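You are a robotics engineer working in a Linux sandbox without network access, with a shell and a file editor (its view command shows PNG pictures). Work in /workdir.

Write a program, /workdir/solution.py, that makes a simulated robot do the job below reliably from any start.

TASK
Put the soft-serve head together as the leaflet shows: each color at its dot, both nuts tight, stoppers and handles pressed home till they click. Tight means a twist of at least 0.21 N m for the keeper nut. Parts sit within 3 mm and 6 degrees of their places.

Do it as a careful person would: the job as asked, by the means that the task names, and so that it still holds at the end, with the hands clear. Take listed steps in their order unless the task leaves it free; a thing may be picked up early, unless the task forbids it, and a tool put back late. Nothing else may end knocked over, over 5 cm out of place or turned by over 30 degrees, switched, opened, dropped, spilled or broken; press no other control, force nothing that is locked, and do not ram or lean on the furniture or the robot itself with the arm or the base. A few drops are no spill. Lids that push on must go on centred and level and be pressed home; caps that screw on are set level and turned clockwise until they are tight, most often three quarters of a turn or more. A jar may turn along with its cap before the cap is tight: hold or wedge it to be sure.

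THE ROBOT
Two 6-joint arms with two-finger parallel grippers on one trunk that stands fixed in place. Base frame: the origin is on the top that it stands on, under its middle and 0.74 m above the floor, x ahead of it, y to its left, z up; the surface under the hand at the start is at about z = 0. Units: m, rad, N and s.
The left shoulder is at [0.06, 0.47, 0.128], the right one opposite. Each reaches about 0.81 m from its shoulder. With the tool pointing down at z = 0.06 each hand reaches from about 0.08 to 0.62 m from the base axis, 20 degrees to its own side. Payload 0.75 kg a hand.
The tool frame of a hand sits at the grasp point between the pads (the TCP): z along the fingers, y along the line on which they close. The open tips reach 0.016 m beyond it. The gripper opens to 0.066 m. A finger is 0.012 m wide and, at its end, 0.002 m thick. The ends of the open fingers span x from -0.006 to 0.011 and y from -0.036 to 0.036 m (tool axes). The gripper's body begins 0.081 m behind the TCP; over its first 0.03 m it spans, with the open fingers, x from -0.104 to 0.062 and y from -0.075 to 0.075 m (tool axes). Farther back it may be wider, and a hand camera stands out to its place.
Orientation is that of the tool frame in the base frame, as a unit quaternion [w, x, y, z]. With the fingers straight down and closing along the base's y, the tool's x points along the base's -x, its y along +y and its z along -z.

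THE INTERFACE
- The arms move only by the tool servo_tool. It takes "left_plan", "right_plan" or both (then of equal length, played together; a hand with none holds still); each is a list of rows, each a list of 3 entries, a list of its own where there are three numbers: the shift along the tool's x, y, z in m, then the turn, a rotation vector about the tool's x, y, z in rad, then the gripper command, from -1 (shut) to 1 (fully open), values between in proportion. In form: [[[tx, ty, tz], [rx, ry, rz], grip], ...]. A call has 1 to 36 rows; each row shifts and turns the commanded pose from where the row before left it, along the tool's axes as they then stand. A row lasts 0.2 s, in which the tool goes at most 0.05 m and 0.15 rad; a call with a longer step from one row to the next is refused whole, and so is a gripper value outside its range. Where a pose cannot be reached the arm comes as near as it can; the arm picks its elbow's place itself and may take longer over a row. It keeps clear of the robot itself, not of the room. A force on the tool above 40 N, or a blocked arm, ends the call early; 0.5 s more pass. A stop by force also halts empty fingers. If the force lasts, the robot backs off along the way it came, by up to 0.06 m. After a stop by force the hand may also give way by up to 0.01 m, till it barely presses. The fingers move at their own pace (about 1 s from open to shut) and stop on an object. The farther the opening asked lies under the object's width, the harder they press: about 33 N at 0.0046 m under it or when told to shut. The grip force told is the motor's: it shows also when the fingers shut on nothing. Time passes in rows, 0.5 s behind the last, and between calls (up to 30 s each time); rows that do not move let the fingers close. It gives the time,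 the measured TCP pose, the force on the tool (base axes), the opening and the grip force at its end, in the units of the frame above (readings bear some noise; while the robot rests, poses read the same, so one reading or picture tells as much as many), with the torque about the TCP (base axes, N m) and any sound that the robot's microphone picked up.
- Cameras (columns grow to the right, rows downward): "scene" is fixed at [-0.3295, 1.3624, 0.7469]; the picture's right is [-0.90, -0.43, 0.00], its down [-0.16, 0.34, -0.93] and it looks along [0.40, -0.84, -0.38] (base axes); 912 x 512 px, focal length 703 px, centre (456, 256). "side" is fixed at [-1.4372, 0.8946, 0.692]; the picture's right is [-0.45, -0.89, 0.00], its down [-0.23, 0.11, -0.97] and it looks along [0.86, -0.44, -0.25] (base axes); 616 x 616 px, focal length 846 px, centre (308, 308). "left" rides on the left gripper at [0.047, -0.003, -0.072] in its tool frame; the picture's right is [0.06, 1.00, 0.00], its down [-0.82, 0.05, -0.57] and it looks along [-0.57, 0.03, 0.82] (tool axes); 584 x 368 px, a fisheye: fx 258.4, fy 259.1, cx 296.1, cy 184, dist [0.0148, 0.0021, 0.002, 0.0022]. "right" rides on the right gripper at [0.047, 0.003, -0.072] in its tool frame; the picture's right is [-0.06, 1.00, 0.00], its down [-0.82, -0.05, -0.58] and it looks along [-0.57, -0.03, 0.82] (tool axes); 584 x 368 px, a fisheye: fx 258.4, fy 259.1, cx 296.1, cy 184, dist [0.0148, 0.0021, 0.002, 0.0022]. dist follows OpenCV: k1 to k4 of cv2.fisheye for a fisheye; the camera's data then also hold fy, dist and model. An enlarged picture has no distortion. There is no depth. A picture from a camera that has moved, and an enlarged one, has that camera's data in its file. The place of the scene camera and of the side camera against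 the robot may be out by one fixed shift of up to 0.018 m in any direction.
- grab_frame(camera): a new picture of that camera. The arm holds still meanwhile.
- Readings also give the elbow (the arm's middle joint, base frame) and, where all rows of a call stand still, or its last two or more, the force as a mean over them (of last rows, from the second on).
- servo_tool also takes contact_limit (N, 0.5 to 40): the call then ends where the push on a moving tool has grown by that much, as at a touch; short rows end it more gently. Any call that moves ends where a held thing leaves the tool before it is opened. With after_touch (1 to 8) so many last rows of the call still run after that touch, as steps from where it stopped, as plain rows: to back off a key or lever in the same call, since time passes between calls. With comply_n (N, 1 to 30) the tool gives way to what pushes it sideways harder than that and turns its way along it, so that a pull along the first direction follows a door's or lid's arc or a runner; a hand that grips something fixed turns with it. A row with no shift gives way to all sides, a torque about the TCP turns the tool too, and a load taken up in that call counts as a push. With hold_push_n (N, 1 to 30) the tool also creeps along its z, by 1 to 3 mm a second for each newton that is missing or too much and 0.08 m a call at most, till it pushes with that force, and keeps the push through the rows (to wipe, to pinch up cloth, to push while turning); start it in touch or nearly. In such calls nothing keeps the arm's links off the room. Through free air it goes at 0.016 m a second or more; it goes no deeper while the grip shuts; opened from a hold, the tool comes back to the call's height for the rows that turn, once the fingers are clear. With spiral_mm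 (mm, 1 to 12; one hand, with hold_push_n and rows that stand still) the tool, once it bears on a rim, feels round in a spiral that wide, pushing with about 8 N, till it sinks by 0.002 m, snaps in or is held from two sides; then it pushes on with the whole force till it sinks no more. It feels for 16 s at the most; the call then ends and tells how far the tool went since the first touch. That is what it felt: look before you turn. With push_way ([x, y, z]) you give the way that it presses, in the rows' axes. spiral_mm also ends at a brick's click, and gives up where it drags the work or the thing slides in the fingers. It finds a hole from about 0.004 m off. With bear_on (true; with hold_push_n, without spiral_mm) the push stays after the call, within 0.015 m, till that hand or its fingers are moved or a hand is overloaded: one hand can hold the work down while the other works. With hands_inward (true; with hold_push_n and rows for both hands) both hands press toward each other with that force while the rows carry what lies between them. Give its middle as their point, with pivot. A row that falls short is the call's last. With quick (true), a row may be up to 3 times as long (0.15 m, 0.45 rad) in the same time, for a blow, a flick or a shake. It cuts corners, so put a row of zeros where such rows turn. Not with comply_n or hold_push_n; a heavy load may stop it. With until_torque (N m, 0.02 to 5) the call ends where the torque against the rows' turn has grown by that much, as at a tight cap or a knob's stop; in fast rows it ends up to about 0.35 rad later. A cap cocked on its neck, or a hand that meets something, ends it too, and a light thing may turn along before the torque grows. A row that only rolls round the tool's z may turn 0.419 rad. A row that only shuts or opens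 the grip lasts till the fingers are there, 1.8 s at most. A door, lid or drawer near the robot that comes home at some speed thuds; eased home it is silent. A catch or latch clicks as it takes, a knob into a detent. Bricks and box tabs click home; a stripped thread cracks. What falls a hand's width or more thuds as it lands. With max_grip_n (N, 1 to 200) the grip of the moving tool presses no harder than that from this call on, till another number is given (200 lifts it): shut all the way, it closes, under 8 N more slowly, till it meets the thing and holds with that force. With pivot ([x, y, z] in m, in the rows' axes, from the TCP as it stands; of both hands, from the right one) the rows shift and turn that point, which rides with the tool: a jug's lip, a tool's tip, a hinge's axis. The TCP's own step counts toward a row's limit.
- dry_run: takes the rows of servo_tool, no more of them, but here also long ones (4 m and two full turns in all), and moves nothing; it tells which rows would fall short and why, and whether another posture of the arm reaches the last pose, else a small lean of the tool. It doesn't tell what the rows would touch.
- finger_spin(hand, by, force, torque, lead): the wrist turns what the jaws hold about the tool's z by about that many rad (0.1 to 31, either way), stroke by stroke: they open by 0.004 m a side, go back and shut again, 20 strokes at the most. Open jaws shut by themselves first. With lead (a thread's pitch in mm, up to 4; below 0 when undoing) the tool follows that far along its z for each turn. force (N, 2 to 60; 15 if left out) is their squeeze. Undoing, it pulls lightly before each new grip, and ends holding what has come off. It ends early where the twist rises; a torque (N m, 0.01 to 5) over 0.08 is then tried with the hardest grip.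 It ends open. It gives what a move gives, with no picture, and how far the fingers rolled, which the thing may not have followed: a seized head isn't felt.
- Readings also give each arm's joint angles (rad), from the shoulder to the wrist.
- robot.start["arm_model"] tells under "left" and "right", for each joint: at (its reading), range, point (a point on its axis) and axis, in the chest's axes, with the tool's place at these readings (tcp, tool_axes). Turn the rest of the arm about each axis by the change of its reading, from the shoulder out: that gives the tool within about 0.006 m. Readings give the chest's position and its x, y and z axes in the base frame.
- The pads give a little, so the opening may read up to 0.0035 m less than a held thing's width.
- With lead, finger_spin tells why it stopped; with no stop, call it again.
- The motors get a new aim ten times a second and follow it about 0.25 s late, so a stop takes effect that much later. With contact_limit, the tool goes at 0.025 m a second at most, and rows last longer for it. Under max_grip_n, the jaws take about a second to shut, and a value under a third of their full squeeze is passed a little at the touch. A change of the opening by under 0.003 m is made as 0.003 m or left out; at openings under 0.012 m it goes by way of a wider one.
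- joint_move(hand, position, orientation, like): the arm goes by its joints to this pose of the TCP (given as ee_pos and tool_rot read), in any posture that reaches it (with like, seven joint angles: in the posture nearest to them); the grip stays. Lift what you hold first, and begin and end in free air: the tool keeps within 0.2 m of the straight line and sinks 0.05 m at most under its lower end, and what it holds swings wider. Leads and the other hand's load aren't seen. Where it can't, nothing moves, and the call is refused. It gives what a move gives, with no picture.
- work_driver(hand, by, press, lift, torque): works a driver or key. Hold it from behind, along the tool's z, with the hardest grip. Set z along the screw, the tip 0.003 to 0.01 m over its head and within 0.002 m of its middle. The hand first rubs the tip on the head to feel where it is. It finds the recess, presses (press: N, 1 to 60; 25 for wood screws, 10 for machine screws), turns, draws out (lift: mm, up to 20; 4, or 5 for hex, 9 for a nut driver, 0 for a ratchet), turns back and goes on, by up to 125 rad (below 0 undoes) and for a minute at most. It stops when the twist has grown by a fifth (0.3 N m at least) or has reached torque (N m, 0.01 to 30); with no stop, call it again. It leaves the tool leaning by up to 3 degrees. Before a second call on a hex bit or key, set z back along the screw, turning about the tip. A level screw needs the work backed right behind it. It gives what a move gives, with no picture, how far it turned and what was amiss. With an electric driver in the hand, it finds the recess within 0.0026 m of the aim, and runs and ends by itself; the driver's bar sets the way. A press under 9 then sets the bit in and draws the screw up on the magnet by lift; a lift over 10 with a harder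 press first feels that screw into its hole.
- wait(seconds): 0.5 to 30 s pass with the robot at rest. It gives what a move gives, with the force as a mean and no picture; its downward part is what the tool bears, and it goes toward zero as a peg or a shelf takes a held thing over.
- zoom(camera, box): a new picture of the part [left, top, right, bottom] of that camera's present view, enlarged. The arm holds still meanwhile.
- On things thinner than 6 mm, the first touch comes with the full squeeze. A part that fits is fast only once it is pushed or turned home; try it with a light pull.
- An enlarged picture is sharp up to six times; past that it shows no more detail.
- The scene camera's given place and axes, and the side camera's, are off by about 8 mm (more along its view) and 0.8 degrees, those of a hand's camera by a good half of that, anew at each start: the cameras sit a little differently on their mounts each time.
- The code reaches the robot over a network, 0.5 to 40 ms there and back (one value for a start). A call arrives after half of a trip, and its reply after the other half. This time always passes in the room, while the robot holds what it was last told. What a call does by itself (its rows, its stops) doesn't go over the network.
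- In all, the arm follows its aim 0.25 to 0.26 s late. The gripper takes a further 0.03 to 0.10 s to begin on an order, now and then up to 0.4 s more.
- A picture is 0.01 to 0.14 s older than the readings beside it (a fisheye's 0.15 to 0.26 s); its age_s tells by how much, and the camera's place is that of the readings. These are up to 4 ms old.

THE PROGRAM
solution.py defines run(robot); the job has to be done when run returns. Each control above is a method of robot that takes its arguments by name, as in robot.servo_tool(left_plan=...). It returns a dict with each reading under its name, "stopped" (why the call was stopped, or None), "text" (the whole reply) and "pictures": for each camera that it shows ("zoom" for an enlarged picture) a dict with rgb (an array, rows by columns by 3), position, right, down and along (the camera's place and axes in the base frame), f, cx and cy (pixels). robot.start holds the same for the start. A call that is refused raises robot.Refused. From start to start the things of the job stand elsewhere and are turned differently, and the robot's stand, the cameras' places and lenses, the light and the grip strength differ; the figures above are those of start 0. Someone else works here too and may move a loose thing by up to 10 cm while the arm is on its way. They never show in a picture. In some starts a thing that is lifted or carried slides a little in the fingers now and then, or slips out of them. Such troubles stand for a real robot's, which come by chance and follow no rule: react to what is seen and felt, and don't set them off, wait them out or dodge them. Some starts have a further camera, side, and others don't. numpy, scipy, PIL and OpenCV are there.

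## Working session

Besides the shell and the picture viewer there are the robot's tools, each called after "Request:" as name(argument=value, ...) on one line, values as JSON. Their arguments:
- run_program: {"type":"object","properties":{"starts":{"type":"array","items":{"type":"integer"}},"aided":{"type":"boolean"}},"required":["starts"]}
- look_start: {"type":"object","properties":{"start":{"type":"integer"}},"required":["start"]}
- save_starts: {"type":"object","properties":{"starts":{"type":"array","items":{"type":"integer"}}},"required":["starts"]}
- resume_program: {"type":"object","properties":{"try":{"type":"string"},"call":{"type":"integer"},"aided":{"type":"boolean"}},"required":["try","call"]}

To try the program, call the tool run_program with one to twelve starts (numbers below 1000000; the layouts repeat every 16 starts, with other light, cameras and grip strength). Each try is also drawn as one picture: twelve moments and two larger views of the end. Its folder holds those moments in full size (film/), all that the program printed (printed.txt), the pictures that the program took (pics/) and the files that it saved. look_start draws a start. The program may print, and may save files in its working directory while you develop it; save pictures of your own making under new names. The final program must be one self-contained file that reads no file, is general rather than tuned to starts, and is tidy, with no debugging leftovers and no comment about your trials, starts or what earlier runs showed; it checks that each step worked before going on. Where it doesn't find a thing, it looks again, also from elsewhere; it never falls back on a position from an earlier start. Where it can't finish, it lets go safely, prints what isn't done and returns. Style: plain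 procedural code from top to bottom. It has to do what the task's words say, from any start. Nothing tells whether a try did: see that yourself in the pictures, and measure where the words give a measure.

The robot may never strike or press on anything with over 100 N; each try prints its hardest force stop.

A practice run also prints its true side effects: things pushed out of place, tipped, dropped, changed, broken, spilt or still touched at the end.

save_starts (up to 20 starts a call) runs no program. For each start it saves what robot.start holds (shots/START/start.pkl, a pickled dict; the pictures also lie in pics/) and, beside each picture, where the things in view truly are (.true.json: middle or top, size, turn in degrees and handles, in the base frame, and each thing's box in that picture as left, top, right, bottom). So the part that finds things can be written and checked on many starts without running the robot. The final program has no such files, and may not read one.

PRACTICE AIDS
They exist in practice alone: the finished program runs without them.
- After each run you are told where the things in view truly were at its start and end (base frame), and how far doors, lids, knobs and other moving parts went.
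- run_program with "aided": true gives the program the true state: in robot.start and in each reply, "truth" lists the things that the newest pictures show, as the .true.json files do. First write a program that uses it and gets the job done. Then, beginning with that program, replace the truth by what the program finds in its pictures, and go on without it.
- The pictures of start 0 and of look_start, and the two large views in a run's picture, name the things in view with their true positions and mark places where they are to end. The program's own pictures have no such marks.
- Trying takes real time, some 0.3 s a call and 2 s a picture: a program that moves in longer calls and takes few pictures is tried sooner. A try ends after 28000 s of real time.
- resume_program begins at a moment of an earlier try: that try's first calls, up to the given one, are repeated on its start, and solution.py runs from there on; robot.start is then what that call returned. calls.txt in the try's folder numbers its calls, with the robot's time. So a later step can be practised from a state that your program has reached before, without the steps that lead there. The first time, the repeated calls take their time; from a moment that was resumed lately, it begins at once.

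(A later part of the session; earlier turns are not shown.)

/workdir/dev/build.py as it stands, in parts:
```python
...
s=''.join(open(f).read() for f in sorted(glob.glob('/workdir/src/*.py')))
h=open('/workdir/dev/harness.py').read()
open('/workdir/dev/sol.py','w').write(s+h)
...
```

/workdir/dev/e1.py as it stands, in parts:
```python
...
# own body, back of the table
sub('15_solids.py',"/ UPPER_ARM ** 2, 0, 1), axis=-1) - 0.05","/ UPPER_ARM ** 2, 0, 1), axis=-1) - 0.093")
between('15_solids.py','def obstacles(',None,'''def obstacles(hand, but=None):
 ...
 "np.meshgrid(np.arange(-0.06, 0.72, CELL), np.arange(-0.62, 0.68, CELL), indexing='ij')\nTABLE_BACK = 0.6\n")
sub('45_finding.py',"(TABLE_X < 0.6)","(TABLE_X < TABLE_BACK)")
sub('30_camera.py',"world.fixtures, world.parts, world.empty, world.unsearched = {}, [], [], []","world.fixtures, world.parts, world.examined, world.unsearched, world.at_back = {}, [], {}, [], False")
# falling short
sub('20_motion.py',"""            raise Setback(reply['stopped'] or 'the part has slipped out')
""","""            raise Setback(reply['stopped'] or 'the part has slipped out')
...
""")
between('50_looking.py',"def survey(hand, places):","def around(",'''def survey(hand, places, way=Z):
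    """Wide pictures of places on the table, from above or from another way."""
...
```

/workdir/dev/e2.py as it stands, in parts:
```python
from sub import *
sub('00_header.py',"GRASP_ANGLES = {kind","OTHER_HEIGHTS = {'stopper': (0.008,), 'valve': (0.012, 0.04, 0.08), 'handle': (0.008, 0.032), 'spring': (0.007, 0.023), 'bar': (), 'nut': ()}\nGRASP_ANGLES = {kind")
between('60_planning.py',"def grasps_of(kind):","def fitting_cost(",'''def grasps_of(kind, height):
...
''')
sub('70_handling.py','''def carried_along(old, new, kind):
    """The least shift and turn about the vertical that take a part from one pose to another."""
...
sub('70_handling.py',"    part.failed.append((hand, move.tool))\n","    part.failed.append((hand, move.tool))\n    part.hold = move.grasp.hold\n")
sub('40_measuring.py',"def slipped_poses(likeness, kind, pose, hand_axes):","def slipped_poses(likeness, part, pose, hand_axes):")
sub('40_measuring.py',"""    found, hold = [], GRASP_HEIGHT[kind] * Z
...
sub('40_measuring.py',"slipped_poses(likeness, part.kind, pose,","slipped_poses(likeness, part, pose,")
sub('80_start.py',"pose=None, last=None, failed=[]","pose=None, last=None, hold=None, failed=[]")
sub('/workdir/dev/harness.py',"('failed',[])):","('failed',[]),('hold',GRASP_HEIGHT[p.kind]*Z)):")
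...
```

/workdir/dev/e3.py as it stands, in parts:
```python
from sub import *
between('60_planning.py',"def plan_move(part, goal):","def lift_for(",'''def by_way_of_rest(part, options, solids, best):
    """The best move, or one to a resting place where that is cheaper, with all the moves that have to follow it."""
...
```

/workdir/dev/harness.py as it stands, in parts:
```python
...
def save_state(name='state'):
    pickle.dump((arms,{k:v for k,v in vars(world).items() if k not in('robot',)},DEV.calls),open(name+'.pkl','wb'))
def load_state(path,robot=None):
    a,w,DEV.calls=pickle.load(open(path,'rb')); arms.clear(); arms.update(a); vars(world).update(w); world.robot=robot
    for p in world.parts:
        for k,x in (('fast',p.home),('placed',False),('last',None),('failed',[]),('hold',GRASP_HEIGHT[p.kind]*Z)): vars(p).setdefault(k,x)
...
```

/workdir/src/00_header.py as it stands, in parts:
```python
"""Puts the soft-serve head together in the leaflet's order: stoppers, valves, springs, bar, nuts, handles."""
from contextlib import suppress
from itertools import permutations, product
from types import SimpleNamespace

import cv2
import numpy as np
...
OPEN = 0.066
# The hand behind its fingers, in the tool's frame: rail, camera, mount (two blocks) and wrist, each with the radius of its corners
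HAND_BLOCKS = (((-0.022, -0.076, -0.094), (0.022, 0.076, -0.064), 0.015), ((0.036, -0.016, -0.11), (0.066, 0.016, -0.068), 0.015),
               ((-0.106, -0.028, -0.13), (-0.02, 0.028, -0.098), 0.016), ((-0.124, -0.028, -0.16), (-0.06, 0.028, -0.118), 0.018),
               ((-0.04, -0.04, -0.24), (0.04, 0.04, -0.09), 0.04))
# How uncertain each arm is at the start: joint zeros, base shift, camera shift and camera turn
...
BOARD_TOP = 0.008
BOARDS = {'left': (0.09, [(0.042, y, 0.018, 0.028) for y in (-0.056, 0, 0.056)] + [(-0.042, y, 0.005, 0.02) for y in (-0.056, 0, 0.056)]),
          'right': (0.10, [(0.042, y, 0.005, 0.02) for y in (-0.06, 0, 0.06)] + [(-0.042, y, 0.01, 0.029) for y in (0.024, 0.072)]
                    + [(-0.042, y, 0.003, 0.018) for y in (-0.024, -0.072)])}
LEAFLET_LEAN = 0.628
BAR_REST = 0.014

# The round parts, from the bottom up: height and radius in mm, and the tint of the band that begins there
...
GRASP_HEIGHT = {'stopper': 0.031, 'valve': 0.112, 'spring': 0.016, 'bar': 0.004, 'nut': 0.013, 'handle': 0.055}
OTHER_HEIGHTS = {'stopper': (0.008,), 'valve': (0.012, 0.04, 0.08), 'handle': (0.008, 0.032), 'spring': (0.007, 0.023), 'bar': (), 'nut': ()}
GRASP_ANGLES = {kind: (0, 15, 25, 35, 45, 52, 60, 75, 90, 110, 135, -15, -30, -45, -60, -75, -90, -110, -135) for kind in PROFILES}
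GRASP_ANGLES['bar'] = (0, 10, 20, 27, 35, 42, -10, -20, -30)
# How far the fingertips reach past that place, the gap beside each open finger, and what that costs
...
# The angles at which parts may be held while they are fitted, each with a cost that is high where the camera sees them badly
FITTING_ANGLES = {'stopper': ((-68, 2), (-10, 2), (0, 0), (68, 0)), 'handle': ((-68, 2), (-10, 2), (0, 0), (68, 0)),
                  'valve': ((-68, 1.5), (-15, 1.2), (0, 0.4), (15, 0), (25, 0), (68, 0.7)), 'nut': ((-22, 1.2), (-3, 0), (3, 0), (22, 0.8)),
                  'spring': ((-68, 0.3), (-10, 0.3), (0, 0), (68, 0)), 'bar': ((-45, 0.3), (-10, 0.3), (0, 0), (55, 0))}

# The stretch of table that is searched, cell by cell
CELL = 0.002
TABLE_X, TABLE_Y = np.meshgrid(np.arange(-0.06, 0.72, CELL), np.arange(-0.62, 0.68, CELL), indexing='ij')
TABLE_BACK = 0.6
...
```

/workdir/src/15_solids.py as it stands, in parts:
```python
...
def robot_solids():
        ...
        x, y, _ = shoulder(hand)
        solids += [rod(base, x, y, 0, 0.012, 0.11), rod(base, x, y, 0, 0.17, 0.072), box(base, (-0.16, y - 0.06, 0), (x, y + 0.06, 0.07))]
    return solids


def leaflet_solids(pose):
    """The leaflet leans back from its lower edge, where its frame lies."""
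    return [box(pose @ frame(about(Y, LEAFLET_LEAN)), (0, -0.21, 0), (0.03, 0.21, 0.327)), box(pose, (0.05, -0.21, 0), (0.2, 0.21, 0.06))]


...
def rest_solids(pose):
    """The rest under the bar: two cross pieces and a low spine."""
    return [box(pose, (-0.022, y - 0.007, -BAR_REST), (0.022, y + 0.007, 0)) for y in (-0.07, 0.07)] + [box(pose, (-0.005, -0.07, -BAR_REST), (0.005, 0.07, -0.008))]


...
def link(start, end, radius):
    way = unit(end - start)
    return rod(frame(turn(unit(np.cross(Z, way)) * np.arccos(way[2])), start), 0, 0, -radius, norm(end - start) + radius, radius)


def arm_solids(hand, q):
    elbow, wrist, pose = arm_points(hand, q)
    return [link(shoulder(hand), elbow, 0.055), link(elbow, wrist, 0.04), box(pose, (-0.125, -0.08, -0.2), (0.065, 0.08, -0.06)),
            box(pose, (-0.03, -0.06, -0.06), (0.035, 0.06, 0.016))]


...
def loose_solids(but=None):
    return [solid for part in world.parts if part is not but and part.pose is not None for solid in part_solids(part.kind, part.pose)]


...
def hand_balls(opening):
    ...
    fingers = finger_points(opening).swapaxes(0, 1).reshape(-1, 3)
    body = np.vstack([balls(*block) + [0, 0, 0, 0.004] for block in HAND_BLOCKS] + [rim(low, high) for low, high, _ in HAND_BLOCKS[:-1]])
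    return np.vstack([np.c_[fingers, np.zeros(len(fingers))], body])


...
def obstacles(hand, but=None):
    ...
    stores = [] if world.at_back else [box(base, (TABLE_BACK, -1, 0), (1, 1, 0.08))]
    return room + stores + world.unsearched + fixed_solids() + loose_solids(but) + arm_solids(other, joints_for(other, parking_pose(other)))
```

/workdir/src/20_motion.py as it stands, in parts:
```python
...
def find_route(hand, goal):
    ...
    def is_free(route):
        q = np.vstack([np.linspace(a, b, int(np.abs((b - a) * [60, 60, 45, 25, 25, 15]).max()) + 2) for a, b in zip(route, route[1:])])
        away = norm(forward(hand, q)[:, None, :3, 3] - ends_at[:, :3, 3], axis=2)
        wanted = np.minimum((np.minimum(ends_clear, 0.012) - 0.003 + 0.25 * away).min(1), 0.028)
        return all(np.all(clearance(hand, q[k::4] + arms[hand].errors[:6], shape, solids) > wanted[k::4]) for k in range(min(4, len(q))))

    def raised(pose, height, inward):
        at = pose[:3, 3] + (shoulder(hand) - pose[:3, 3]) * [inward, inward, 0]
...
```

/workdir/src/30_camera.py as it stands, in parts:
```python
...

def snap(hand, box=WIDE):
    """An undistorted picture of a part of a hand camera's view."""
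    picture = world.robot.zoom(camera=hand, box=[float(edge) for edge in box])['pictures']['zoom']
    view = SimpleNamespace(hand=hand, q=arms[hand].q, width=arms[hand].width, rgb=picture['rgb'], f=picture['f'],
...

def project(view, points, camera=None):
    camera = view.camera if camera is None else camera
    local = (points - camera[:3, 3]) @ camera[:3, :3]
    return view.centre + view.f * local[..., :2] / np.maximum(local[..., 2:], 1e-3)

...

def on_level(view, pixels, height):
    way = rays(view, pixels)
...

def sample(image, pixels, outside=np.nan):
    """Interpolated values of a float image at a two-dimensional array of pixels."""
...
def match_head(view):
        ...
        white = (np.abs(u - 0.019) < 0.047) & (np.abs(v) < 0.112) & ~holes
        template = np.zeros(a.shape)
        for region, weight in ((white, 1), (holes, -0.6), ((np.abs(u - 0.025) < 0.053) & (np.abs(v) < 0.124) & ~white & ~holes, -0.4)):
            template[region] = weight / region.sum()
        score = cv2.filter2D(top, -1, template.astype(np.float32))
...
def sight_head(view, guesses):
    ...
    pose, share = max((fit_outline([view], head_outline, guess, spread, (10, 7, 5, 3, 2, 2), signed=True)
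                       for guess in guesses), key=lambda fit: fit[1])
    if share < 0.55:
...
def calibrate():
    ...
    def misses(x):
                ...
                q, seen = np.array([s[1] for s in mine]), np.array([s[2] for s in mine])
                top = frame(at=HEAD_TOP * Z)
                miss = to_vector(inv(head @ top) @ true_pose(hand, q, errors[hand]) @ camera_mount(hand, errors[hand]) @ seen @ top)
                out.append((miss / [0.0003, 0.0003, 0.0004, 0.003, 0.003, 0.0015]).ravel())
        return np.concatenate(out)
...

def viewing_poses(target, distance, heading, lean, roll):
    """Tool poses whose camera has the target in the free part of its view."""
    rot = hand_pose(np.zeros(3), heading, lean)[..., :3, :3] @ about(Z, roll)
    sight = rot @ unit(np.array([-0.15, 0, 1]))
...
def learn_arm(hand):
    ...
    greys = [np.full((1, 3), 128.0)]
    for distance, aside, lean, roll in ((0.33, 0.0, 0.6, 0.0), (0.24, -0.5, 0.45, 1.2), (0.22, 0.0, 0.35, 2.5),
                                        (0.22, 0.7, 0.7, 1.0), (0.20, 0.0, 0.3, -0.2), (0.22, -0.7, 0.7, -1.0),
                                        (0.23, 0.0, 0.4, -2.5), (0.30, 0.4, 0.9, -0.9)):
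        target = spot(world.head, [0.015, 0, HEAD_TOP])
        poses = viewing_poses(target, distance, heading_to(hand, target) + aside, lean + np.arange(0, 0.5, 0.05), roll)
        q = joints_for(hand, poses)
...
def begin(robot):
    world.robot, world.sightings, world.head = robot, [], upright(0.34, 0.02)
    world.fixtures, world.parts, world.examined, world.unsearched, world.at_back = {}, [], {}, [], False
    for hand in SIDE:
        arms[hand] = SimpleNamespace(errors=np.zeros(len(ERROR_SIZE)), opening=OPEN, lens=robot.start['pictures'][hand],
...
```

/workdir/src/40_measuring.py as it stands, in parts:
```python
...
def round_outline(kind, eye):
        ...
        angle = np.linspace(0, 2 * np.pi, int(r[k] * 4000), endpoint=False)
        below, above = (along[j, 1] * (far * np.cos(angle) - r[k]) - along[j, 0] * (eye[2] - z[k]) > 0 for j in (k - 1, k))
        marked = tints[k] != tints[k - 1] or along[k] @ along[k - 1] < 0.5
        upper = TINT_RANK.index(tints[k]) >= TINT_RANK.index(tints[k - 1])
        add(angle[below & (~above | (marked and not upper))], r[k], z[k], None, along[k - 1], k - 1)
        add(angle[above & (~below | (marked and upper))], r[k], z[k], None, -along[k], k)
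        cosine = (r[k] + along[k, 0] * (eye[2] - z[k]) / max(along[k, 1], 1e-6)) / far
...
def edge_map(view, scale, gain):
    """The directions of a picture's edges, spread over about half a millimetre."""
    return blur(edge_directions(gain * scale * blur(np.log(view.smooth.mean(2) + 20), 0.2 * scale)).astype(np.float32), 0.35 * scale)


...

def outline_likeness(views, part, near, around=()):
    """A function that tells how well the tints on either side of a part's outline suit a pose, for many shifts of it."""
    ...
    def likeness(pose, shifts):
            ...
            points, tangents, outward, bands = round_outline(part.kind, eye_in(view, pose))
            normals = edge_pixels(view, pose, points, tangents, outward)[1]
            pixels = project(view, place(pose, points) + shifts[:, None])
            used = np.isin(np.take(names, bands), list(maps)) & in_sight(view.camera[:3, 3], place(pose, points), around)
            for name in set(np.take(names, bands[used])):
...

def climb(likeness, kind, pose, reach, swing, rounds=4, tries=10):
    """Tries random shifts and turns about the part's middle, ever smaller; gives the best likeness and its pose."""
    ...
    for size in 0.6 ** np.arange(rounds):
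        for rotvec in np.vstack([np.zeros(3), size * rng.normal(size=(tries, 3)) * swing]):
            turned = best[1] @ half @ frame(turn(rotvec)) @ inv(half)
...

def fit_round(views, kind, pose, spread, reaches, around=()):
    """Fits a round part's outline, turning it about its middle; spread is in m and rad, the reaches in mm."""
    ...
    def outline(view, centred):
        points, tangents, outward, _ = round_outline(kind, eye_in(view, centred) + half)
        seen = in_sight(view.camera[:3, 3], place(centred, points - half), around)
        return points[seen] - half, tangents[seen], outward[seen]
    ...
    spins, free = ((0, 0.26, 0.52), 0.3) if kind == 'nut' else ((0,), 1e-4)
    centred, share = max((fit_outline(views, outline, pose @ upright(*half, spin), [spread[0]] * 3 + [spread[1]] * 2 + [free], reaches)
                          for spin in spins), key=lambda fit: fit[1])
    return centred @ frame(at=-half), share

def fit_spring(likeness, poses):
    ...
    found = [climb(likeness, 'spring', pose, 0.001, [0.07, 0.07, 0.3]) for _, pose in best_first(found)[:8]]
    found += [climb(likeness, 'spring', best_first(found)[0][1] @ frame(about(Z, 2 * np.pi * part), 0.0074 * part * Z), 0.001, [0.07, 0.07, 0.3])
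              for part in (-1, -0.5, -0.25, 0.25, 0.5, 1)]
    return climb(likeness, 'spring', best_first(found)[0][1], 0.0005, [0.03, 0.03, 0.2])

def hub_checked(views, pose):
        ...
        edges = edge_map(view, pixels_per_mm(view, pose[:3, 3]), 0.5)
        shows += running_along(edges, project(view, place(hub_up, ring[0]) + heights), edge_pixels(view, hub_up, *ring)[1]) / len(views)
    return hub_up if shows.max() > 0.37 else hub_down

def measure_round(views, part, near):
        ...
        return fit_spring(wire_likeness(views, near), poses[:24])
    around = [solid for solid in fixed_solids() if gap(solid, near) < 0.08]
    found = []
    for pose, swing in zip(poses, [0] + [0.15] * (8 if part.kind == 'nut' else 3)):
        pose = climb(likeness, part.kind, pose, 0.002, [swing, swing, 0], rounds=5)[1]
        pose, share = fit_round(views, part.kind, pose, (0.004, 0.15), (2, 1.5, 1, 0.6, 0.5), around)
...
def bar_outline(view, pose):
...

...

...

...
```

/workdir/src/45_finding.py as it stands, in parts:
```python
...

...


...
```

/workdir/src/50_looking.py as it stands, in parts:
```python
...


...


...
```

```bash
cd /workdir; cat > /tmp/tidy.py <<'EOF'
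from sub import sub, between
H,G,S,M,C,ME,F,L,P,HA,FI,ST=['00_header.py','10_geometry.py','15_solids.py','20_motion.py','30_camera.py','40_measuring.py','45_finding.py','50_looking.py','60_planning.py','70_handling.py','75_fitting.py','80_start.py']
# ---- header
sub(H,'''"""Puts the soft-serve head together in the leaflet's order: stoppers, valves, springs, bar, nuts, handles."""''',
'''"""Puts the soft-serve head together in the leaflet's order: stoppers, valves, springs, bar, nuts, handles.

Both arms are first calibrated on the head with their hand cameras, and every part is found on the table. Each part is then
measured again just before the grip and in the fingers, fitted by feel, and looked at in its place before the next is taken.
Poses are 4 x 4 matrices in the base frame; a part's frame lies in the middle of its foot, with z along its axis.
"""''')
sub(H,'''# The hand behind its fingers, in the tool's frame: rail, camera, mount (two blocks) and wrist, each with the radius of its corners
HAND_BLOCKS = (((-0.022, -0.076, -0.094), (0.022, 0.076, -0.064), 0.015), ((0.036, -0.016, -0.11), (0.066, 0.016, -0.068), 0.015),
               ((-0.106, -0.028, -0.13), (-0.02, 0.028, -0.098), 0.016), ((-0.124, -0.028, -0.16), (-0.06, 0.028, -0.118), 0.018),
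               ((-0.04, -0.04, -0.24), (0.04, 0.04, -0.09), 0.04))''',
'''# The hand behind its fingers, in the tool's frame: two corners of each block, and how rounded it is
HAND_BLOCKS = (((-0.022, -0.076, -0.094), (0.022, 0.076, -0.064), 0.015),  # rail
               ((0.036, -0.016, -0.11), (0.066, 0.016, -0.068), 0.015),  # camera
               ((-0.106, -0.028, -0.13), (-0.02, 0.028, -0.098), 0.016),  # mount
               ((-0.124, -0.028, -0.16), (-0.06, 0.028, -0.118), 0.018),  # end of the mount
               ((-0.04, -0.04, -0.24), (0.04, 0.04, -0.09), 0.04))  # wrist''')
between(H,"BOARDS = {","LEAFLET_LEAN",'''BOARDS = {'left': (0.09, [(0.042, y, 0.018, 0.028) for y in (-0.056, 0, 0.056)]
                   + [(-0.042, y, 0.005, 0.02) for y in (-0.056, 0, 0.056)]),
          'right': (0.10, [(0.042, y, 0.005, 0.02) for y in (-0.06, 0, 0.06)]
                    + [(-0.042, y, 0.01, 0.029) for y in (0.024, 0.072)]
                    + [(-0.042, y, 0.003, 0.018) for y in (-0.024, -0.072)])}
''')
between(H,"OTHER_HEIGHTS = {","GRASP_ANGLES['bar']",'''OTHER_HEIGHTS = {'stopper': (0.008,), 'valve': (0.012, 0.04, 0.08), 'spring': (0.007, 0.023), 'bar': (), 'nut': (),
                 'handle': (0.008, 0.032)}
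GRASP_ANGLES = dict.fromkeys(PROFILES, (0, 15, 25, 35, 45, 52, 60, 75, 90, 110, 135, -15, -30, -45, -60, -75, -90, -110, -135))
''')
between(H,"FITTING_ANGLES = {","\n# The stretch",'''FITTING_ANGLES = {'stopper': ((-68, 2), (-10, 2), (0, 0), (68, 0)),
                  'valve': ((-68, 1.5), (-15, 1.2), (0, 0.4), (15, 0), (25, 0), (68, 0.7)),
                  'spring': ((-68, 0.3), (-10, 0.3), (0, 0), (68, 0)),
                  'bar': ((-45, 0.3), (-10, 0.3), (0, 0), (55, 0)),
                  'nut': ((-22, 1.2), (-3, 0), (3, 0), (22, 0.8)),
                  'handle': ((-68, 2), (-10, 2), (0, 0), (68, 0))}
''')
# ---- solids
sub(S,"""        solids += [rod(base, x, y, 0, 0.012, 0.11), rod(base, x, y, 0, 0.17, 0.072), box(base, (-0.16, y - 0.06, 0), (x, y + 0.06, 0.07))]
""","""        solids += [rod(base, x, y, 0, 0.012, 0.11), rod(base, x, y, 0, 0.17, 0.072),
                   box(base, (-0.16, y - 0.06, 0), (x, y + 0.06, 0.07))]
""")
sub(S,"""    return [box(pose @ frame(about(Y, LEAFLET_LEAN)), (0, -0.21, 0), (0.03, 0.21, 0.327)), box(pose, (0.05, -0.21, 0), (0.2, 0.21, 0.06))]
""","""    sheet = box(pose @ frame(about(Y, LEAFLET_LEAN)), (0, -0.21, 0), (0.03, 0.21, 0.327))
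    return [sheet, box(pose, (0.05, -0.21, 0), (0.2, 0.21, 0.06))]
""")
sub(S,"""    return [box(pose, (-0.022, y - 0.007, -BAR_REST), (0.022, y + 0.007, 0)) for y in (-0.07, 0.07)] + [box(pose, (-0.005, -0.07, -BAR_REST), (0.005, 0.07, -0.008))]
""","""    spine = box(pose, (-0.005, -0.07, -BAR_REST), (0.005, 0.07, -0.008))
    return [box(pose, (-0.022, y - 0.007, -BAR_REST), (0.022, y + 0.007, 0)) for y in (-0.07, 0.07)] + [spine]
""")
sub(S,"""    return rod(frame(turn(unit(np.cross(Z, way)) * np.arccos(way[2])), start), 0, 0, -radius, norm(end - start) + radius, radius)
""","""    pose = frame(turn(unit(np.cross(Z, way)) * np.arccos(way[2])), start)
    return rod(pose, 0, 0, -radius, norm(end - start) + radius, radius)
""")
sub(S,"""    return [link(shoulder(hand), elbow, 0.055), link(elbow, wrist, 0.04), box(pose, (-0.125, -0.08, -0.2), (0.065, 0.08, -0.06)),
            box(pose, (-0.03, -0.06, -0.06), (0.035, 0.06, 0.016))]
""","""    return [link(shoulder(hand), elbow, 0.055), link(elbow, wrist, 0.04),
            box(pose, (-0.125, -0.08, -0.2), (0.065, 0.08, -0.06)), box(pose, (-0.03, -0.06, -0.06), (0.035, 0.06, 0.016))]
""")
sub(S,"""    return [solid for part in world.parts if part is not but and part.pose is not None for solid in part_solids(part.kind, part.pose)]
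""","""    known = [part for part in world.parts if part is not but and part.pose is not None]
    return [solid for part in known for solid in part_solids(part.kind, part.pose)]
""")
sub(S,"""    body = np.vstack([balls(*block) + [0, 0, 0, 0.004] for block in HAND_BLOCKS] + [rim(low, high) for low, high, _ in HAND_BLOCKS[:-1]])
    return np.vstack([np.c_[fingers, np.zeros(len(fingers))], body])
""","""    body = [balls(*block) + [0, 0, 0, 0.004] for block in HAND_BLOCKS] + [rim(low, high) for low, high, _ in HAND_BLOCKS[:-1]]
    return np.vstack([np.c_[fingers, np.zeros(len(fingers))], *body])
""")
sub(S,"""    return room + stores + world.unsearched + fixed_solids() + loose_solids(but) + arm_solids(other, joints_for(other, parking_pose(other)))
""","""    other_arm = arm_solids(other, joints_for(other, parking_pose(other)))
    return room + stores + world.unsearched + fixed_solids() + loose_solids(but) + other_arm
""")
# ---- motion
sub(M,"""        q = np.vstack([np.linspace(a, b, int(np.abs((b - a) * [60, 60, 45, 25, 25, 15]).max()) + 2) for a, b in zip(route, route[1:])])
""","""        q = np.vstack([np.linspace(a, b, int(np.abs((b - a) * [60, 60, 45, 25, 25, 15]).max()) + 2)
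                       for a, b in zip(route, route[1:])])
""")
sub(M,"""        return all(np.all(clearance(hand, q[k::4] + arms[hand].errors[:6], shape, solids) > wanted[k::4]) for k in range(min(4, len(q))))
""","""        return all(np.all(clearance(hand, q[k::4] + arms[hand].errors[:6], shape, solids) > wanted[k::4])
                   for k in range(min(4, len(q))))
""")
# ---- camera
between(C,"def on_level(","def sample(","")
sub(C,"def snap(hand, box=WIDE):","def snap(hand, window=WIDE):")
sub(C,"for edge in box])","for edge in window])")
sub(C,"""def project(view, points, camera=None):
    camera = view.camera if camera is None else camera
    local = (points - camera[:3, 3]) @ camera[:3, :3]
""","""def project(view, points):
    local = (points - view.camera[:3, 3]) @ view.camera[:3, :3]
""")
sub(C,"key=lambda fit: fit[1]","key=lambda found: found[1]")
sub(C,"""        template = np.zeros(a.shape)
        for region, weight in ((white, 1), (holes, -0.6), ((np.abs(u - 0.025) < 0.053) & (np.abs(v) < 0.124) & ~white & ~holes, -0.4)):
""","""        border = (np.abs(u - 0.025) < 0.053) & (np.abs(v) < 0.124) & ~white & ~holes
        template = np.zeros(a.shape)
        for region, weight in ((white, 1), (holes, -0.6), (border, -0.4)):
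""")
sub(C,"""                top = frame(at=HEAD_TOP * Z)
                miss = to_vector(inv(head @ top) @ true_pose(hand, q, errors[hand]) @ camera_mount(hand, errors[hand]) @ seen @ top)
""","""                top, cameras = frame(at=HEAD_TOP * Z), true_pose(hand, q, errors[hand]) @ camera_mount(hand, errors[hand])
                miss = to_vector(inv(head @ top) @ cameras @ seen @ top)
""")
sub(C,"def viewing_poses(target, distance, heading, lean, roll):","def viewing_poses(target, distance, heading, lean, twist):")
sub(C,"@ about(Z, roll)","@ about(Z, twist)")
sub(C,"""    for distance, aside, lean, roll in ((0.33, 0.0, 0.6, 0.0), (0.24, -0.5, 0.45, 1.2), (0.22, 0.0, 0.35, 2.5),
                                        (0.22, 0.7, 0.7, 1.0), (0.20, 0.0, 0.3, -0.2), (0.22, -0.7, 0.7, -1.0),
                                        (0.23, 0.0, 0.4, -2.5), (0.30, 0.4, 0.9, -0.9)):""",
"""    for distance, aside, lean, twist in ((0.33, 0.0, 0.6, 0.0), (0.24, -0.5, 0.45, 1.2), (0.22, 0.0, 0.35, 2.5),
                                         (0.22, 0.7, 0.7, 1.0), (0.20, 0.0, 0.3, -0.2), (0.22, -0.7, 0.7, -1.0),
                                         (0.23, 0.0, 0.4, -2.5), (0.30, 0.4, 0.9, -0.9)):""")
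sub(C,"lean + np.arange(0, 0.5, 0.05), roll)","lean + np.arange(0, 0.5, 0.05), twist)")
# ---- measuring
sub(ME,"below, above = (along","lower_shows, upper_shows = (along")
sub(ME,"""        lower_shows, upper_shows = (along[j, 1] * (far * np.cos(angle) - r[k]) - along[j, 0] * (eye[2] - z[k]) > 0 for j in (k - 1, k))
""","""        lower_shows, upper_shows = (along[j, 1] * (far * np.cos(angle) - r[k]) > along[j, 0] * (eye[2] - z[k]) for j in (k - 1, k))
""".replace("lower_shows, upper_shows","low_shows, top_shows"))
sub(ME,"angle[below & (~above | (marked and not upper))]","angle[low_shows & (~top_shows | (marked and not upper))]")
sub(ME,"angle[above & (~below | (marked and upper))]","angle[top_shows & (~low_shows | (marked and upper))]")
sub(ME,"""    return blur(edge_directions(gain * scale * blur(np.log(view.smooth.mean(2) + 20), 0.2 * scale)).astype(np.float32), 0.35 * scale)
""","""    brightness = blur(np.log(view.smooth.mean(2) + 20), 0.2 * scale)
    return blur(edge_directions(gain * scale * brightness).astype(np.float32), 0.35 * scale)
""")
sub(ME,"def outline_likeness(views, part, near, around=()):","def outline_likeness(views, part, near, hiding=()):")
sub(ME,"place(pose, points), around)","place(pose, points), hiding)")
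sub(ME,"def climb(likeness, kind, pose, reach, swing, rounds=4, tries=10):","def climb(likeness, kind, pose, reach, sway, rounds=4, tries=10):")
sub(ME,"(tries, 3)) * swing]","(tries, 3)) * sway]")
sub(ME,"def fit_round(views, kind, pose, spread, reaches, around=()):","def fit_round(views, kind, pose, spread, reaches, hiding=()):")
sub(ME,"points - half), around)","points - half), hiding)")
sub(ME,"""    centred, share = max((fit_outline(views, outline, pose @ upright(*half, spin), [spread[0]] * 3 + [spread[1]] * 2 + [free], reaches)
                          for spin in spins), key=lambda fit: fit[1])
""","""    spreads = [spread[0]] * 3 + [spread[1]] * 2 + [free]
    centred, share = max((fit_outline(views, outline, pose @ upright(*half, spin), spreads, reaches) for spin in spins),
                         key=lambda found: found[1])
""")
sub(ME,"""    found += [climb(likeness, 'spring', best_first(found)[0][1] @ frame(about(Z, 2 * np.pi * part), 0.0074 * part * Z), 0.001, [0.07, 0.07, 0.3])
              for part in (-1, -0.5, -0.25, 0.25, 0.5, 1)]
""","""    best = best_first(found)[0][1]
    screwed = [best @ frame(about(Z, 2 * np.pi * turns), 0.0074 * turns * Z) for turns in (-1, -0.5, -0.25, 0.25, 0.5, 1)]
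    found += [climb(likeness, 'spring', pose, 0.001, [0.07, 0.07, 0.3]) for pose in screwed]
""")
sub(ME,"""        shows += running_along(edges, project(view, place(hub_up, ring[0]) + heights), edge_pixels(view, hub_up, *ring)[1]) / len(views)
""","""        pixels = project(view, place(hub_up, ring[0]) + heights)
        shows += running_along(edges, pixels, edge_pixels(view, hub_up, *ring)[1]) / len(views)
""")
sub(ME,"    around = [solid for solid in fixed_solids() if gap(solid, near) < 0.08]","    hiding = [solid for solid in fixed_solids() if gap(solid, near) < 0.08]")
sub(ME,"for pose, swing in zip(","for pose, sway in zip(")
sub(ME,"[swing, swing, 0]","[sway, sway, 0]")
sub(ME,"(2, 1.5, 1, 0.6, 0.5), around)","(2, 1.5, 1, 0.6, 0.5), hiding)")
sub(ME,"""    pieces = [circle_outline([0, y, 0.008], 0.0072, 20) for y in BORES] + [circle_outline([0, y, 0.008], 0.0049, 14) for y in STUDS]
""","""    pieces = [circle_outline([0, y, 0.008], 0.0072, 20) for y in BORES]
    pieces += [circle_outline([0, y, 0.008], 0.0049, 14) for y in STUDS]
""")
sub(ME,"""        return running_along(edges, project(view, place(pose, points) + shifts[:, None]), edge_pixels(view, pose, points, tangents, outward)[1])
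""","""        normals = edge_pixels(view, pose, points, tangents, outward)[1]
        return running_along(edges, project(view, place(pose, points) + shifts[:, None]), normals)
""")
sub(ME,"def likeness_for(views, part, near, around=()):","def likeness_for(views, part, near, hiding=()):")
sub(ME,"outline_likeness(views, part, near, around)","outline_likeness(views, part, near, hiding)")
# ---- finding
sub(F,"""def contrast(inside, around):
    return inside / inside.sum() - (around & ~inside) / (around & ~inside).sum()
""","""def patch_template(middle_u, inner, outer):
    \"\"\"A template for a rectangle that stands out from a wider one; both are given by their half sizes.\"\"\"
    def template(u, v, _yaw):
        inside = (np.abs(u - middle_u) < inner[0]) & (np.abs(v) < inner[1])
        border = (np.abs(u) < outer[0]) & (np.abs(v) < outer[1]) & ~inside
        return inside / inside.sum() - border / border.sum()
    return template
""")
between(F,"    score, pose = match(white, lambda","    if score > 0.08","""    score, pose = match(white, patch_template(0.01, (0.01, 0.21), (0.02, 0.245)), 0.25, 0.5, TABLE_X > world.head[0, 3] + 0.08)
""")
between(F,"        score, pose = match(green, lambda","        if score > 0.4","""        on_its_side = SIDE[hand] * (TABLE_Y - world.head[1, 3]) > 0
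        score, pose = match(green, patch_template(0, (0.085, half), (0.1, half + 0.015)), 0.155, 0.8, on_its_side)
""")
sub(F,"""    sides = np.exp(-((np.abs(u) - 0.015) / CELL) ** 2) * (np.abs(v) < 0.11) - np.exp(-((np.abs(v) - 0.112) / CELL) ** 2) * (np.abs(u) < 0.012)
""","""    sides = (np.exp(-((np.abs(u) - 0.015) / CELL) ** 2) * (np.abs(v) < 0.11)
             - np.exp(-((np.abs(v) - 0.112) / CELL) ** 2) * (np.abs(u) < 0.012))
""")
sub(F,"""    levels = [(usual, on_table)] + [(height, 0.6 * on_table) for height in others] + [(HEAD_TOP + 0.008, 0.6 * over_head)] * (part.last is not None)
""","""    levels = [(usual, on_table)] + [(height, 0.6 * on_table) for height in others]
    if part.last is not None:
        levels.append((HEAD_TOP + 0.008, 0.6 * over_head))
    ring_steps = np.round(4 * size / CELL * about(Z, np.arange(12) * np.pi / 6)[:, :2, 0]).astype(int)
""")
sub(F,"""        ring = [np.roll(heat, np.round(4 * size / CELL * np.array([np.cos(a), np.sin(a)])).astype(int), (0, 1)) for a in np.arange(12) * np.pi / 6]
""","""        ring = [np.roll(heat, step, (0, 1)) for step in ring_steps]
""")
# ---- looking
sub(L,"""    scale, aside, lean, roll = grid((1, 1.3, 1.7), np.arange(-np.pi, np.pi, np.pi / 8), (0.05, 0.25, 0.45, 0.65, 0.85), (0, -0.9, 0.9, -1.8, 1.8))
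""","""    scale, aside, lean, twist = grid((1, 1.3, 1.7), np.arange(-np.pi, np.pi, np.pi / 8), (0.05, 0.25, 0.45, 0.65, 0.85),
                                     (0, -0.9, 0.9, -1.8, 1.8))
""")
sub(L,"+ aside, lean, roll)","+ aside, lean, twist)")
sub(L,"    screens = [solid","    hiding = [solid")
sub(L,"points[None], screens)","points[None], hiding)")
sub(L,"""    return [view for hand in sorted(SIDE, key=lambda hand: arms[hand].parked) for view in survey(hand, places * [1, SIDE[hand]], way)]
""","""    hands = sorted(SIDE, key=lambda hand: arms[hand].parked)
    return [view for hand in hands for view in survey(hand, places * [1, SIDE[hand]], way)]
""")
sub(L,"""    return all(norm(middle(twin) - centre) > 0.013 for twin in twins) and all(gap(solid, core) > -0.005 for solid in fixed_solids())
""","""    return (all(norm(middle(twin) - centre) > 0.013 for twin in twins)
            and all(gap(solid, core) > -0.005 for solid in fixed_solids()))
""")
# ---- planning
between(P,"def grasps_of(","def fitting_cost",'''def grasps_of(kind, height):
    """Ways to hold a part at a height: the tool's pose in the part's frame, the width, the gap beside the open fingers, a cost.

    The angle between the fingers and the part's axis is positive where the camera is on the side of its foot.
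    The bar may also be held aslant, which keeps the hand off a head close by, and short parts may be held by their ends.
    """
    found, half = [], length(kind) / 2
    width = 0.03 if kind == 'bar' else 2 * np.interp(height, *profile_of(kind)) + 0.001 * (kind == 'nut')
    slants = (0, 0.26, -0.26) if kind == 'bar' else (0,)
    for angle, (tip, spare, cost), slant in product(np.radians(GRASP_ANGLES[kind]), GRASP_DEPTHS, slants):
        pose = (frame(about(Y, slant), height * Z) @ hand_pose(0 * Z, np.pi / 2 * (kind == 'bar'), angle)
                @ frame(at=(-0.003 * (kind != 'nut'), 0, tip - 0.016)))
        found.append(SimpleNamespace(pose=pose, hold=height * Z, width=width + 0.004 * abs(slant), spare=spare,
                                     cost=cost + 4 * abs(slant)))
    if kind in ('spring', 'stopper', 'nut') and height == GRASP_HEIGHT[kind]:
        for angle, (tip, spare, cost) in product((-np.pi / 2, np.pi / 2), GRASP_DEPTHS[2:]):
            pose = frame(about(X, angle), half * Z) @ frame(at=(-0.003, 0, tip - 0.016))
            found.append(SimpleNamespace(pose=pose, hold=half * Z, width=2 * half, spare=spare, cost=1.3 + cost))
    return found


''')
sub(P,"def postures(hand, kind, poses, grasp, solids, rise, spare, least=0.001):","def postures(hand, kind, poses, grasp, solids, lift, spare, least=0.001):")
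sub(P,"shifted(tools, rise * Z)","shifted(tools, lift * Z)")
between(P,"        shape, boards = hand_balls(","    best = [np.flatnonzero","""        q, shape = q[good], hand_balls(grasp.width + 2 * spare)
        boards = [widened(solid, 0.005) for side in SIDE for solid in world.fixtures.get(side, [])]
        clear = clearance(hand, q + arms[hand].errors[:6], shape, solids)
        tips_off_boards = clearance(hand, q + arms[hand].errors[:6], shape[:60], boards)
        strain = (2 * np.maximum(0.3 - room[good], 0) + 0.15 * np.abs(q[:, 3]) + 0.7 * np.maximum(0.8 - q[:, 4], 0)
                  + 0.03 * np.abs(q[:, 5]))
        nearness = 200 * np.maximum(0.005 - clear, 0) + 500 * np.maximum(0.001 - tips_off_boards, 0)
        cost[good] = np.where(clear > least, 0.5 * lean[good] ** 2 + 2 * tools[good, 2, 1] ** 2 + strain + nearness, np.inf)
""")
sub(P,"""        costs += [2 * sum(hand == tried and norm((pose - tool) * [1, 1, 1, 12]) < 0.35 for tried, pose in part.failed) for tool in tools]
""","""        failed = [pose for tried, pose in part.failed if tried == hand]
        costs += [2 * sum(norm((pose - new) * [1, 1, 1, 12]) < 0.35 for pose in failed) for new in tools]
""")
sub(P,"""            known[id(option)] = postures(option.hand, part.kind, places, option.grasp, solids[option.hand], 0.03, option.grasp.spare)[0]
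""","""            hand, grasp = option.hand, option.grasp
            known[id(option)] = postures(hand, part.kind, places, grasp, solids[hand], 0.03, grasp.spare)[0]
""")
# ---- handling
sub(HA,"""    lay_down(hand, [shifted(pose, height * Z) for height in heights for pose in poses], np.add.outer(600 * heights, costs).ravel())
""","""    raised = [shifted(pose, height * Z) for height in heights for pose in poses]
    lay_down(hand, raised, np.add.outer(600 * heights, costs).ravel())
""")
# ---- job
between(ST,"    kinds = (('bar'","\n\ndef list_steps","""    kinds = (('bar', ['metal']), ('valve', FLAVOURS), ('handle', FLAVOURS), ('stopper', ['red'] * 2), ('nut', ['black'] * 2),
             ('spring', ['coil'] * 3))
    return [SimpleNamespace(kind=kind, colour=colour, pose=None, last=None, hold=None, failed=[], placed=False, fast=False,
                            home=False) for kind, colours in kinds for colour in colours]
""")
between(ST,"    return ([('stopper', 'red', port)","\n\ndef get_ready","""    return ([('stopper', 'red', port) for port in PORTS]
            + [('valve', colour, (0, y)) for colour, y in zip(dots[::-1], BORES[::-1])]
            + [('spring', 'coil', (0, y)) for y in BORES[::-1]]
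            + [('bar', 'metal', (0, 0))]
            + [('nut', 'black', (0, y)) for y in STUDS]
            + [('handle', colour, (0, y)) for colour, y in zip(dots, BORES)])
""")
EOF
PYTHONPATH=dev python3 /tmp/tidy.py; python3 dev/build.py && python3 dev/lint.py; grep -n "project(.*,.*,.*)" src/*.py dev/harness.py | grep -v "project(view, \(place\|np\|rings\|cloud\|dots\)" | cut -c1-150
```

```text
2013 lines
unused globals []
shadow y : upright rod head_solids robot_solids board_solids rest_solids rim note go_by_joints head_outline match_head bar_outline bar_template.genexpr survey examine read_dots goal_at extent list_steps find_again carry_out run
unused head_outline {'pose', 'view'}
unused bar_outline {'pose', 'view'}
unused template {'_yaw'}
long []
leftovers []
src/30_camera.py:102:                ((project(views[k], place(moved, points)) + step[6 + 2 * k:8 + 2 * k] - edges) * normals).sum(1)
dev/harness.py:44:    for p in project(v,place(pose,P)): cv2.circle(im,tuple(np.round(np.clip(p,-999,9999)*8).astype(int).tolist()),12,(255,0,255),-1,
```

```bash
cd /workdir; cat > /tmp/t2.py <<'EOF'
from sub import sub, between
ST='80_start.py'
sub(ST,"""        except (Setback, world.robot.Refused) as setback:
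            log(""","""        except world.setbacks as setback:
            print(f'Setback with the {colour} {kind}: {setback}')
            log(""")
sub(ST,"        except (Setback, world.robot.Refused):\n","        except world.setbacks:\n")
sub(ST,"    except (Setback, robot.Refused) as setback:\n","    except world.setbacks as setback:\n")
sub('30_camera.py',"""    world.robot, world.sightings, world.head = robot, [], upright(0.34, 0.02)
    world.fixtures, world.parts, world.examined, world.unsearched, world.at_back = {}, [], {}, [], False
""","""    world.robot = robot
    world.setbacks = (Setback, robot.Refused, ValueError)  # a fit with nothing to go by may end in a ValueError
    world.head = upright(0.34, 0.02)  # only where to look first: straight ahead, in the middle of the table
    world.sightings, world.fixtures, world.parts, world.examined, world.unsearched, world.at_back = [], {}, [], {}, [], False
""")
sub('/workdir/dev/harness.py',"if k not in('robot',)}","if k not in('robot','setbacks')}")
sub('/workdir/dev/harness.py',"vars(world).update(w); world.robot=robot\n","vars(world).update(w); world.robot=robot; world.setbacks=(Setback,getattr(robot,'Refused',Setback))\n")
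EOF
PYTHONPATH=dev python3 /tmp/t2.py; python3 dev/build.py && python3 dev/lint.py; cat dev/ksim.py | cut -c1-220; ls runs/024_start64 | head -30 | tr '\n' ' '
```

```text
2016 lines
unused globals []
shadow y : upright rod head_solids robot_solids board_solids rest_solids rim note go_by_joints head_outline match_head bar_outline bar_template.genexpr survey examine read_dots goal_at extent list_steps find_again carry_out run
unused head_outline {'view', 'pose'}
unused bar_outline {'view', 'pose'}
unused template {'_yaw'}
long []
leftovers []
"""Kinematic run of the job from a saved state: tests planner, routes and looking places.  usage: ksim.py "[(run,start),..]" """
import sys; sys.path.insert(0,'/workdir/dev')
import sol; from sol import *
from tools import rundir
import os
out=[]; worst=[1,'']
def play(hand,poses,**o):
    a=arms[hand]; q=inverse(hand,np.array(poses)); a.command=a.read=poses[-1]; a.q=q[-1]; a.force=np.zeros(3)
    f=sys._getframe(2).f_code.co_name
    if joint_room(q).min()<-.07: out.append(f'[room {f} {joint_room(q).min():.2f}]')
    a.width=a.opening if a.opening>0 else G['w']
    if f in('travel','move_freely'):
        c=clearance(hand,q+a.errors[:6],carried_shape(hand),obstacles(hand,a.part)).min()
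        if c<worst[0]: worst[:]=[c,f]
    return True
G={}; order=['stopper','valve','spring','bar','nut','handle']
sol.play=play; sol.log=lambda *a: out.append(' '.join(map(str,a))) if a[0]=='!!' else None
sol.snap_at=lambda *a: SimpleNamespace(n=0,camera=camera(a[0])); sol.DEV.draw=lambda *a:None; sol.DEV.view=SimpleNamespace(n=0)
sol.refit=lambda hand,part:(2,part.pose); sol.measure_hold=lambda h:None
def examine(part,near):
    sol.close_ups(nearer_hand(near if near.ndim==1 else near[:3,3]),around(near,part.kind) if near.ndim==1 else place(near,[[0,y,.01] for y in STUDS]),part); return 2,G['rest']
sol.examine=examine
def fast(hand,goal=None): arms[hand].part.fast=True
sol.press_home=fast; sol.tighten=fast
def seen_at(views,part,goal): part.pose=goal.pose; part.placed=True; return True
sol.seen_at=seen_at
_sink=sol.sink; sol.sink=lambda hand,pose,*a: _sink(hand,shifted(pose,.007*Z),*a)+.007 if arms[hand].part.kind=='nut' and pose[2,3]>.1 else _sink(hand,pose,*a)
FLIP=len(sys.argv)>2
def plan(part,m):
    G['w']=m.grasp.width; G['pose']=part.pose; G['rest']=m.rest; g=m.grasp
    a=np.degrees(np.arctan2(-g.pose[2,0],-g.pose[2,2])) if abs(g.pose[2,1])<.5 else 999
    out.append(f'{m.hand[0]}{a:.0f}/{np.degrees(np.arccos(-m.tool[2,2])):.0f}:{m.cost:.1f}'+('' if m.rest is None else f'>({m.rest[0,3]:.2f},{m.rest[1,3]:.2f}{",up" if m.rest[2,2]>.9 else ""})'))
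sol.find_again=lambda part,goal:setattr(part,'pose',G['pose']); sol.DEV.plan=plan; sol.DEV.survey=True; sol.DEV.after=lambda *a:None
def before(part,goal):
    try: keep=dict(vars(part)); look_at_goal(part,goal); vars(part).update(keep)
    except Setback: out.append('[no look]')
sol.DEV.before=before
for run,s in eval(sys.argv[1]):
    d=rundir(run,s); load_state(d+('/state0.pkl' if os.path.exists(d+'/state0.pkl') else '/state.pkl'),SimpleNamespace(Refused=KeyError)); world.unsearched=[]
    for a in arms.values(): a.command=a.read
    bar=[p for p in world.parts if p.kind=='bar'][0]; world.fixtures['rest']=rest_solids(bar.pose)
    if FLIP:
        for p in world.parts:
            if p.kind=='nut' and p.pose[2,2]>.9 and p.pose[2,3]<.003: p.pose=p.pose@frame(about(X,np.pi),.02*Z)
    print('==',s,to_vector(world.head)[[0,1,5]].round(3),[p.kind for p in world.parts if p.pose is None]); last=None; t0=time.process_time(); worst[0]=1
    for kind,colour,(x,y) in list_steps(['brown','blue','yellow']):
        if not any(p.kind==kind and p.colour==colour and not p.home and p.pose is not None for p in world.parts): continue
        if order.index(kind)<4 and os.environ.get('LATE'):
            p=[p for p in world.parts if p.kind==kind and p.colour==colour and not p.home][0]; p.pose=goal_at(kind,x,y).pose; p.home=True; continue
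        out.append(kind[:3].upper() if kind!=last else '|'); last=kind
        try: carry_out(kind,colour,x,y)
        except Setback as e:
            out.append('FAIL'); [setattr(a,'part',None) for a in arms.values()]
    print('  ',' '.join(out)[:420],f'cpu {time.process_time()-t0:.0f} clear {worst[0]*1000:.0f}',flush=True); out.clear()
calls.txt d film film.png log.txt pics printed.txt rec.pkl solution.py state.pkl state0.pkl state1.pkl state10.pkl state11.pkl state12.pkl state13.pkl state2.pkl state3.pkl state4.pkl state5.pkl state6.pkl state7.pkl state8.pkl state9.pkl v 
```

```bash
cd /workdir/dev; cat ../src_bak8/*.py harness.py > /tmp/oldsol.py; cat > /tmp/eq.py <<'EOF'
import sys,glob,time; sys.path[:0]=['/workdir/dev','/tmp']
import numpy as np, oldsol, sol
from types import SimpleNamespace
def go(m,d):
    m.log=lambda *a:None
    m.load_state(d+'/state0.pkl',SimpleNamespace(Refused=KeyError)); m.rng.bit_generator.state=np.random.default_rng(1).bit_generator.state
    out=[]
    V=[m.load_view(f) for f in sorted(glob.glob(d+'/v/*.pkl'))[:60]]
    wide=[v for v in V[14:] if abs(v.f-V[0].f)<1][:14]
    out.append(m.match_head(V[0])); m.calibrate(); out.append(m.world.head)
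    m.world.fixtures={}; m.find_fixtures(wide); out+= [s[0] for k in sorted(m.world.fixtures) for s in m.world.fixtures[k]]
    out+=m.bar_candidates(wide)
    for p in m.world.parts[1::2]:
        m.world.dbg=[]; p.last=np.zeros(3); out+=m.candidates(wide,p,6)
    for p in m.world.parts[1::2]:
        c=m.middle(p); vs=[v for v in V if v.f>1.5*V[0].f and np.abs(m.project(v,c)-292).max()<80][:2]
        if len(vs)==2:
            s,P=m.measure_round(vs,p,c); out+=[np.array(s),P]
            p.hold=m.GRASP_HEIGHT[p.kind]*m.Z; s,P=m.measure_held(vs[0],p,p.pose); out+=[np.array(s),P]
    for p in m.world.parts[::2]:
        mv=m.plan_move(p,m.goal_at(p.kind,*({'stopper':m.PORTS[0],'nut':(0,.098)}.get(p.kind,(0,0))))); out+=[mv.tool,np.array(mv.cost)]
    return out
for d in ('/workdir/runs/024_start65','/workdir/runs/024_start70'):
    a,b=go(oldsol,d),go(sol,d); print(len(a),len(b),max(np.abs(x-y).max() for x,y in zip(a,b)))
EOF
time python3 /tmp/eq.py; python3 ksim.py "[(24,64),(24,69)]" | cut -c1-300
```

```text
99 99 1.4271043822233764e-06
90 90 7.022722212646215e-07
== 64 [ 0.333 -0.001 -0.002] []
   STO r-90/0:3.6>(0.10,0.05) l60/30:2.3 | r60/30:3.2 VAL l25/25:0.3 | l15/15:0.1 | l15/15:0.1 SPR l25/24:0.5 | l15/15:0.3 | l0/2:0.1 BAR l27/27:0.8 NUT r0/1:0.8>(0.12,0.04,up) l0/0:0.2 | r0/1:0.2 HAN r60/27:1.6 | r-90/3:2.1>(0.35,-0.48) r45/42:1.0 | r-110/22:2.2>(0.07,-0.14) r45/42:1.1 cpu 178 clea
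== 69 [0.332 0.101 0.001] []
   STO r75/15:5.6>(0.17,-0.18) l60/30:3.3 | r45/48:2.1 VAL l15/15:0.1 | l15/15:0.1 | l15/15:0.1 SPR r35/36:0.9 | l0/0:0.3 | l0/0:0.1 BAR l0/0:0.2 NUT r0/1:0.9>(0.10,0.10,up) l0/0:0.2 | r15/14:0.9 HAN r60/26:1.2 | r52/46:1.3 | r45/42:1.2 cpu 93 clear 11
real	4m48.724s
user	4m48.464s
sys	0m5.031s
```

```bash
cd /workdir; python3 dev/build.py; rm -rf src_bak9; cp -r src src_bak9; cp solution.py dev/final_v1.py
grep -c "" solution.py; grep -n "# dev\|DEV\|open(" solution.py; df -h /workdir | tail -1
```

```text
2016 lines
2016
/dev/vda        252G  4.6G   77G   6% /
```

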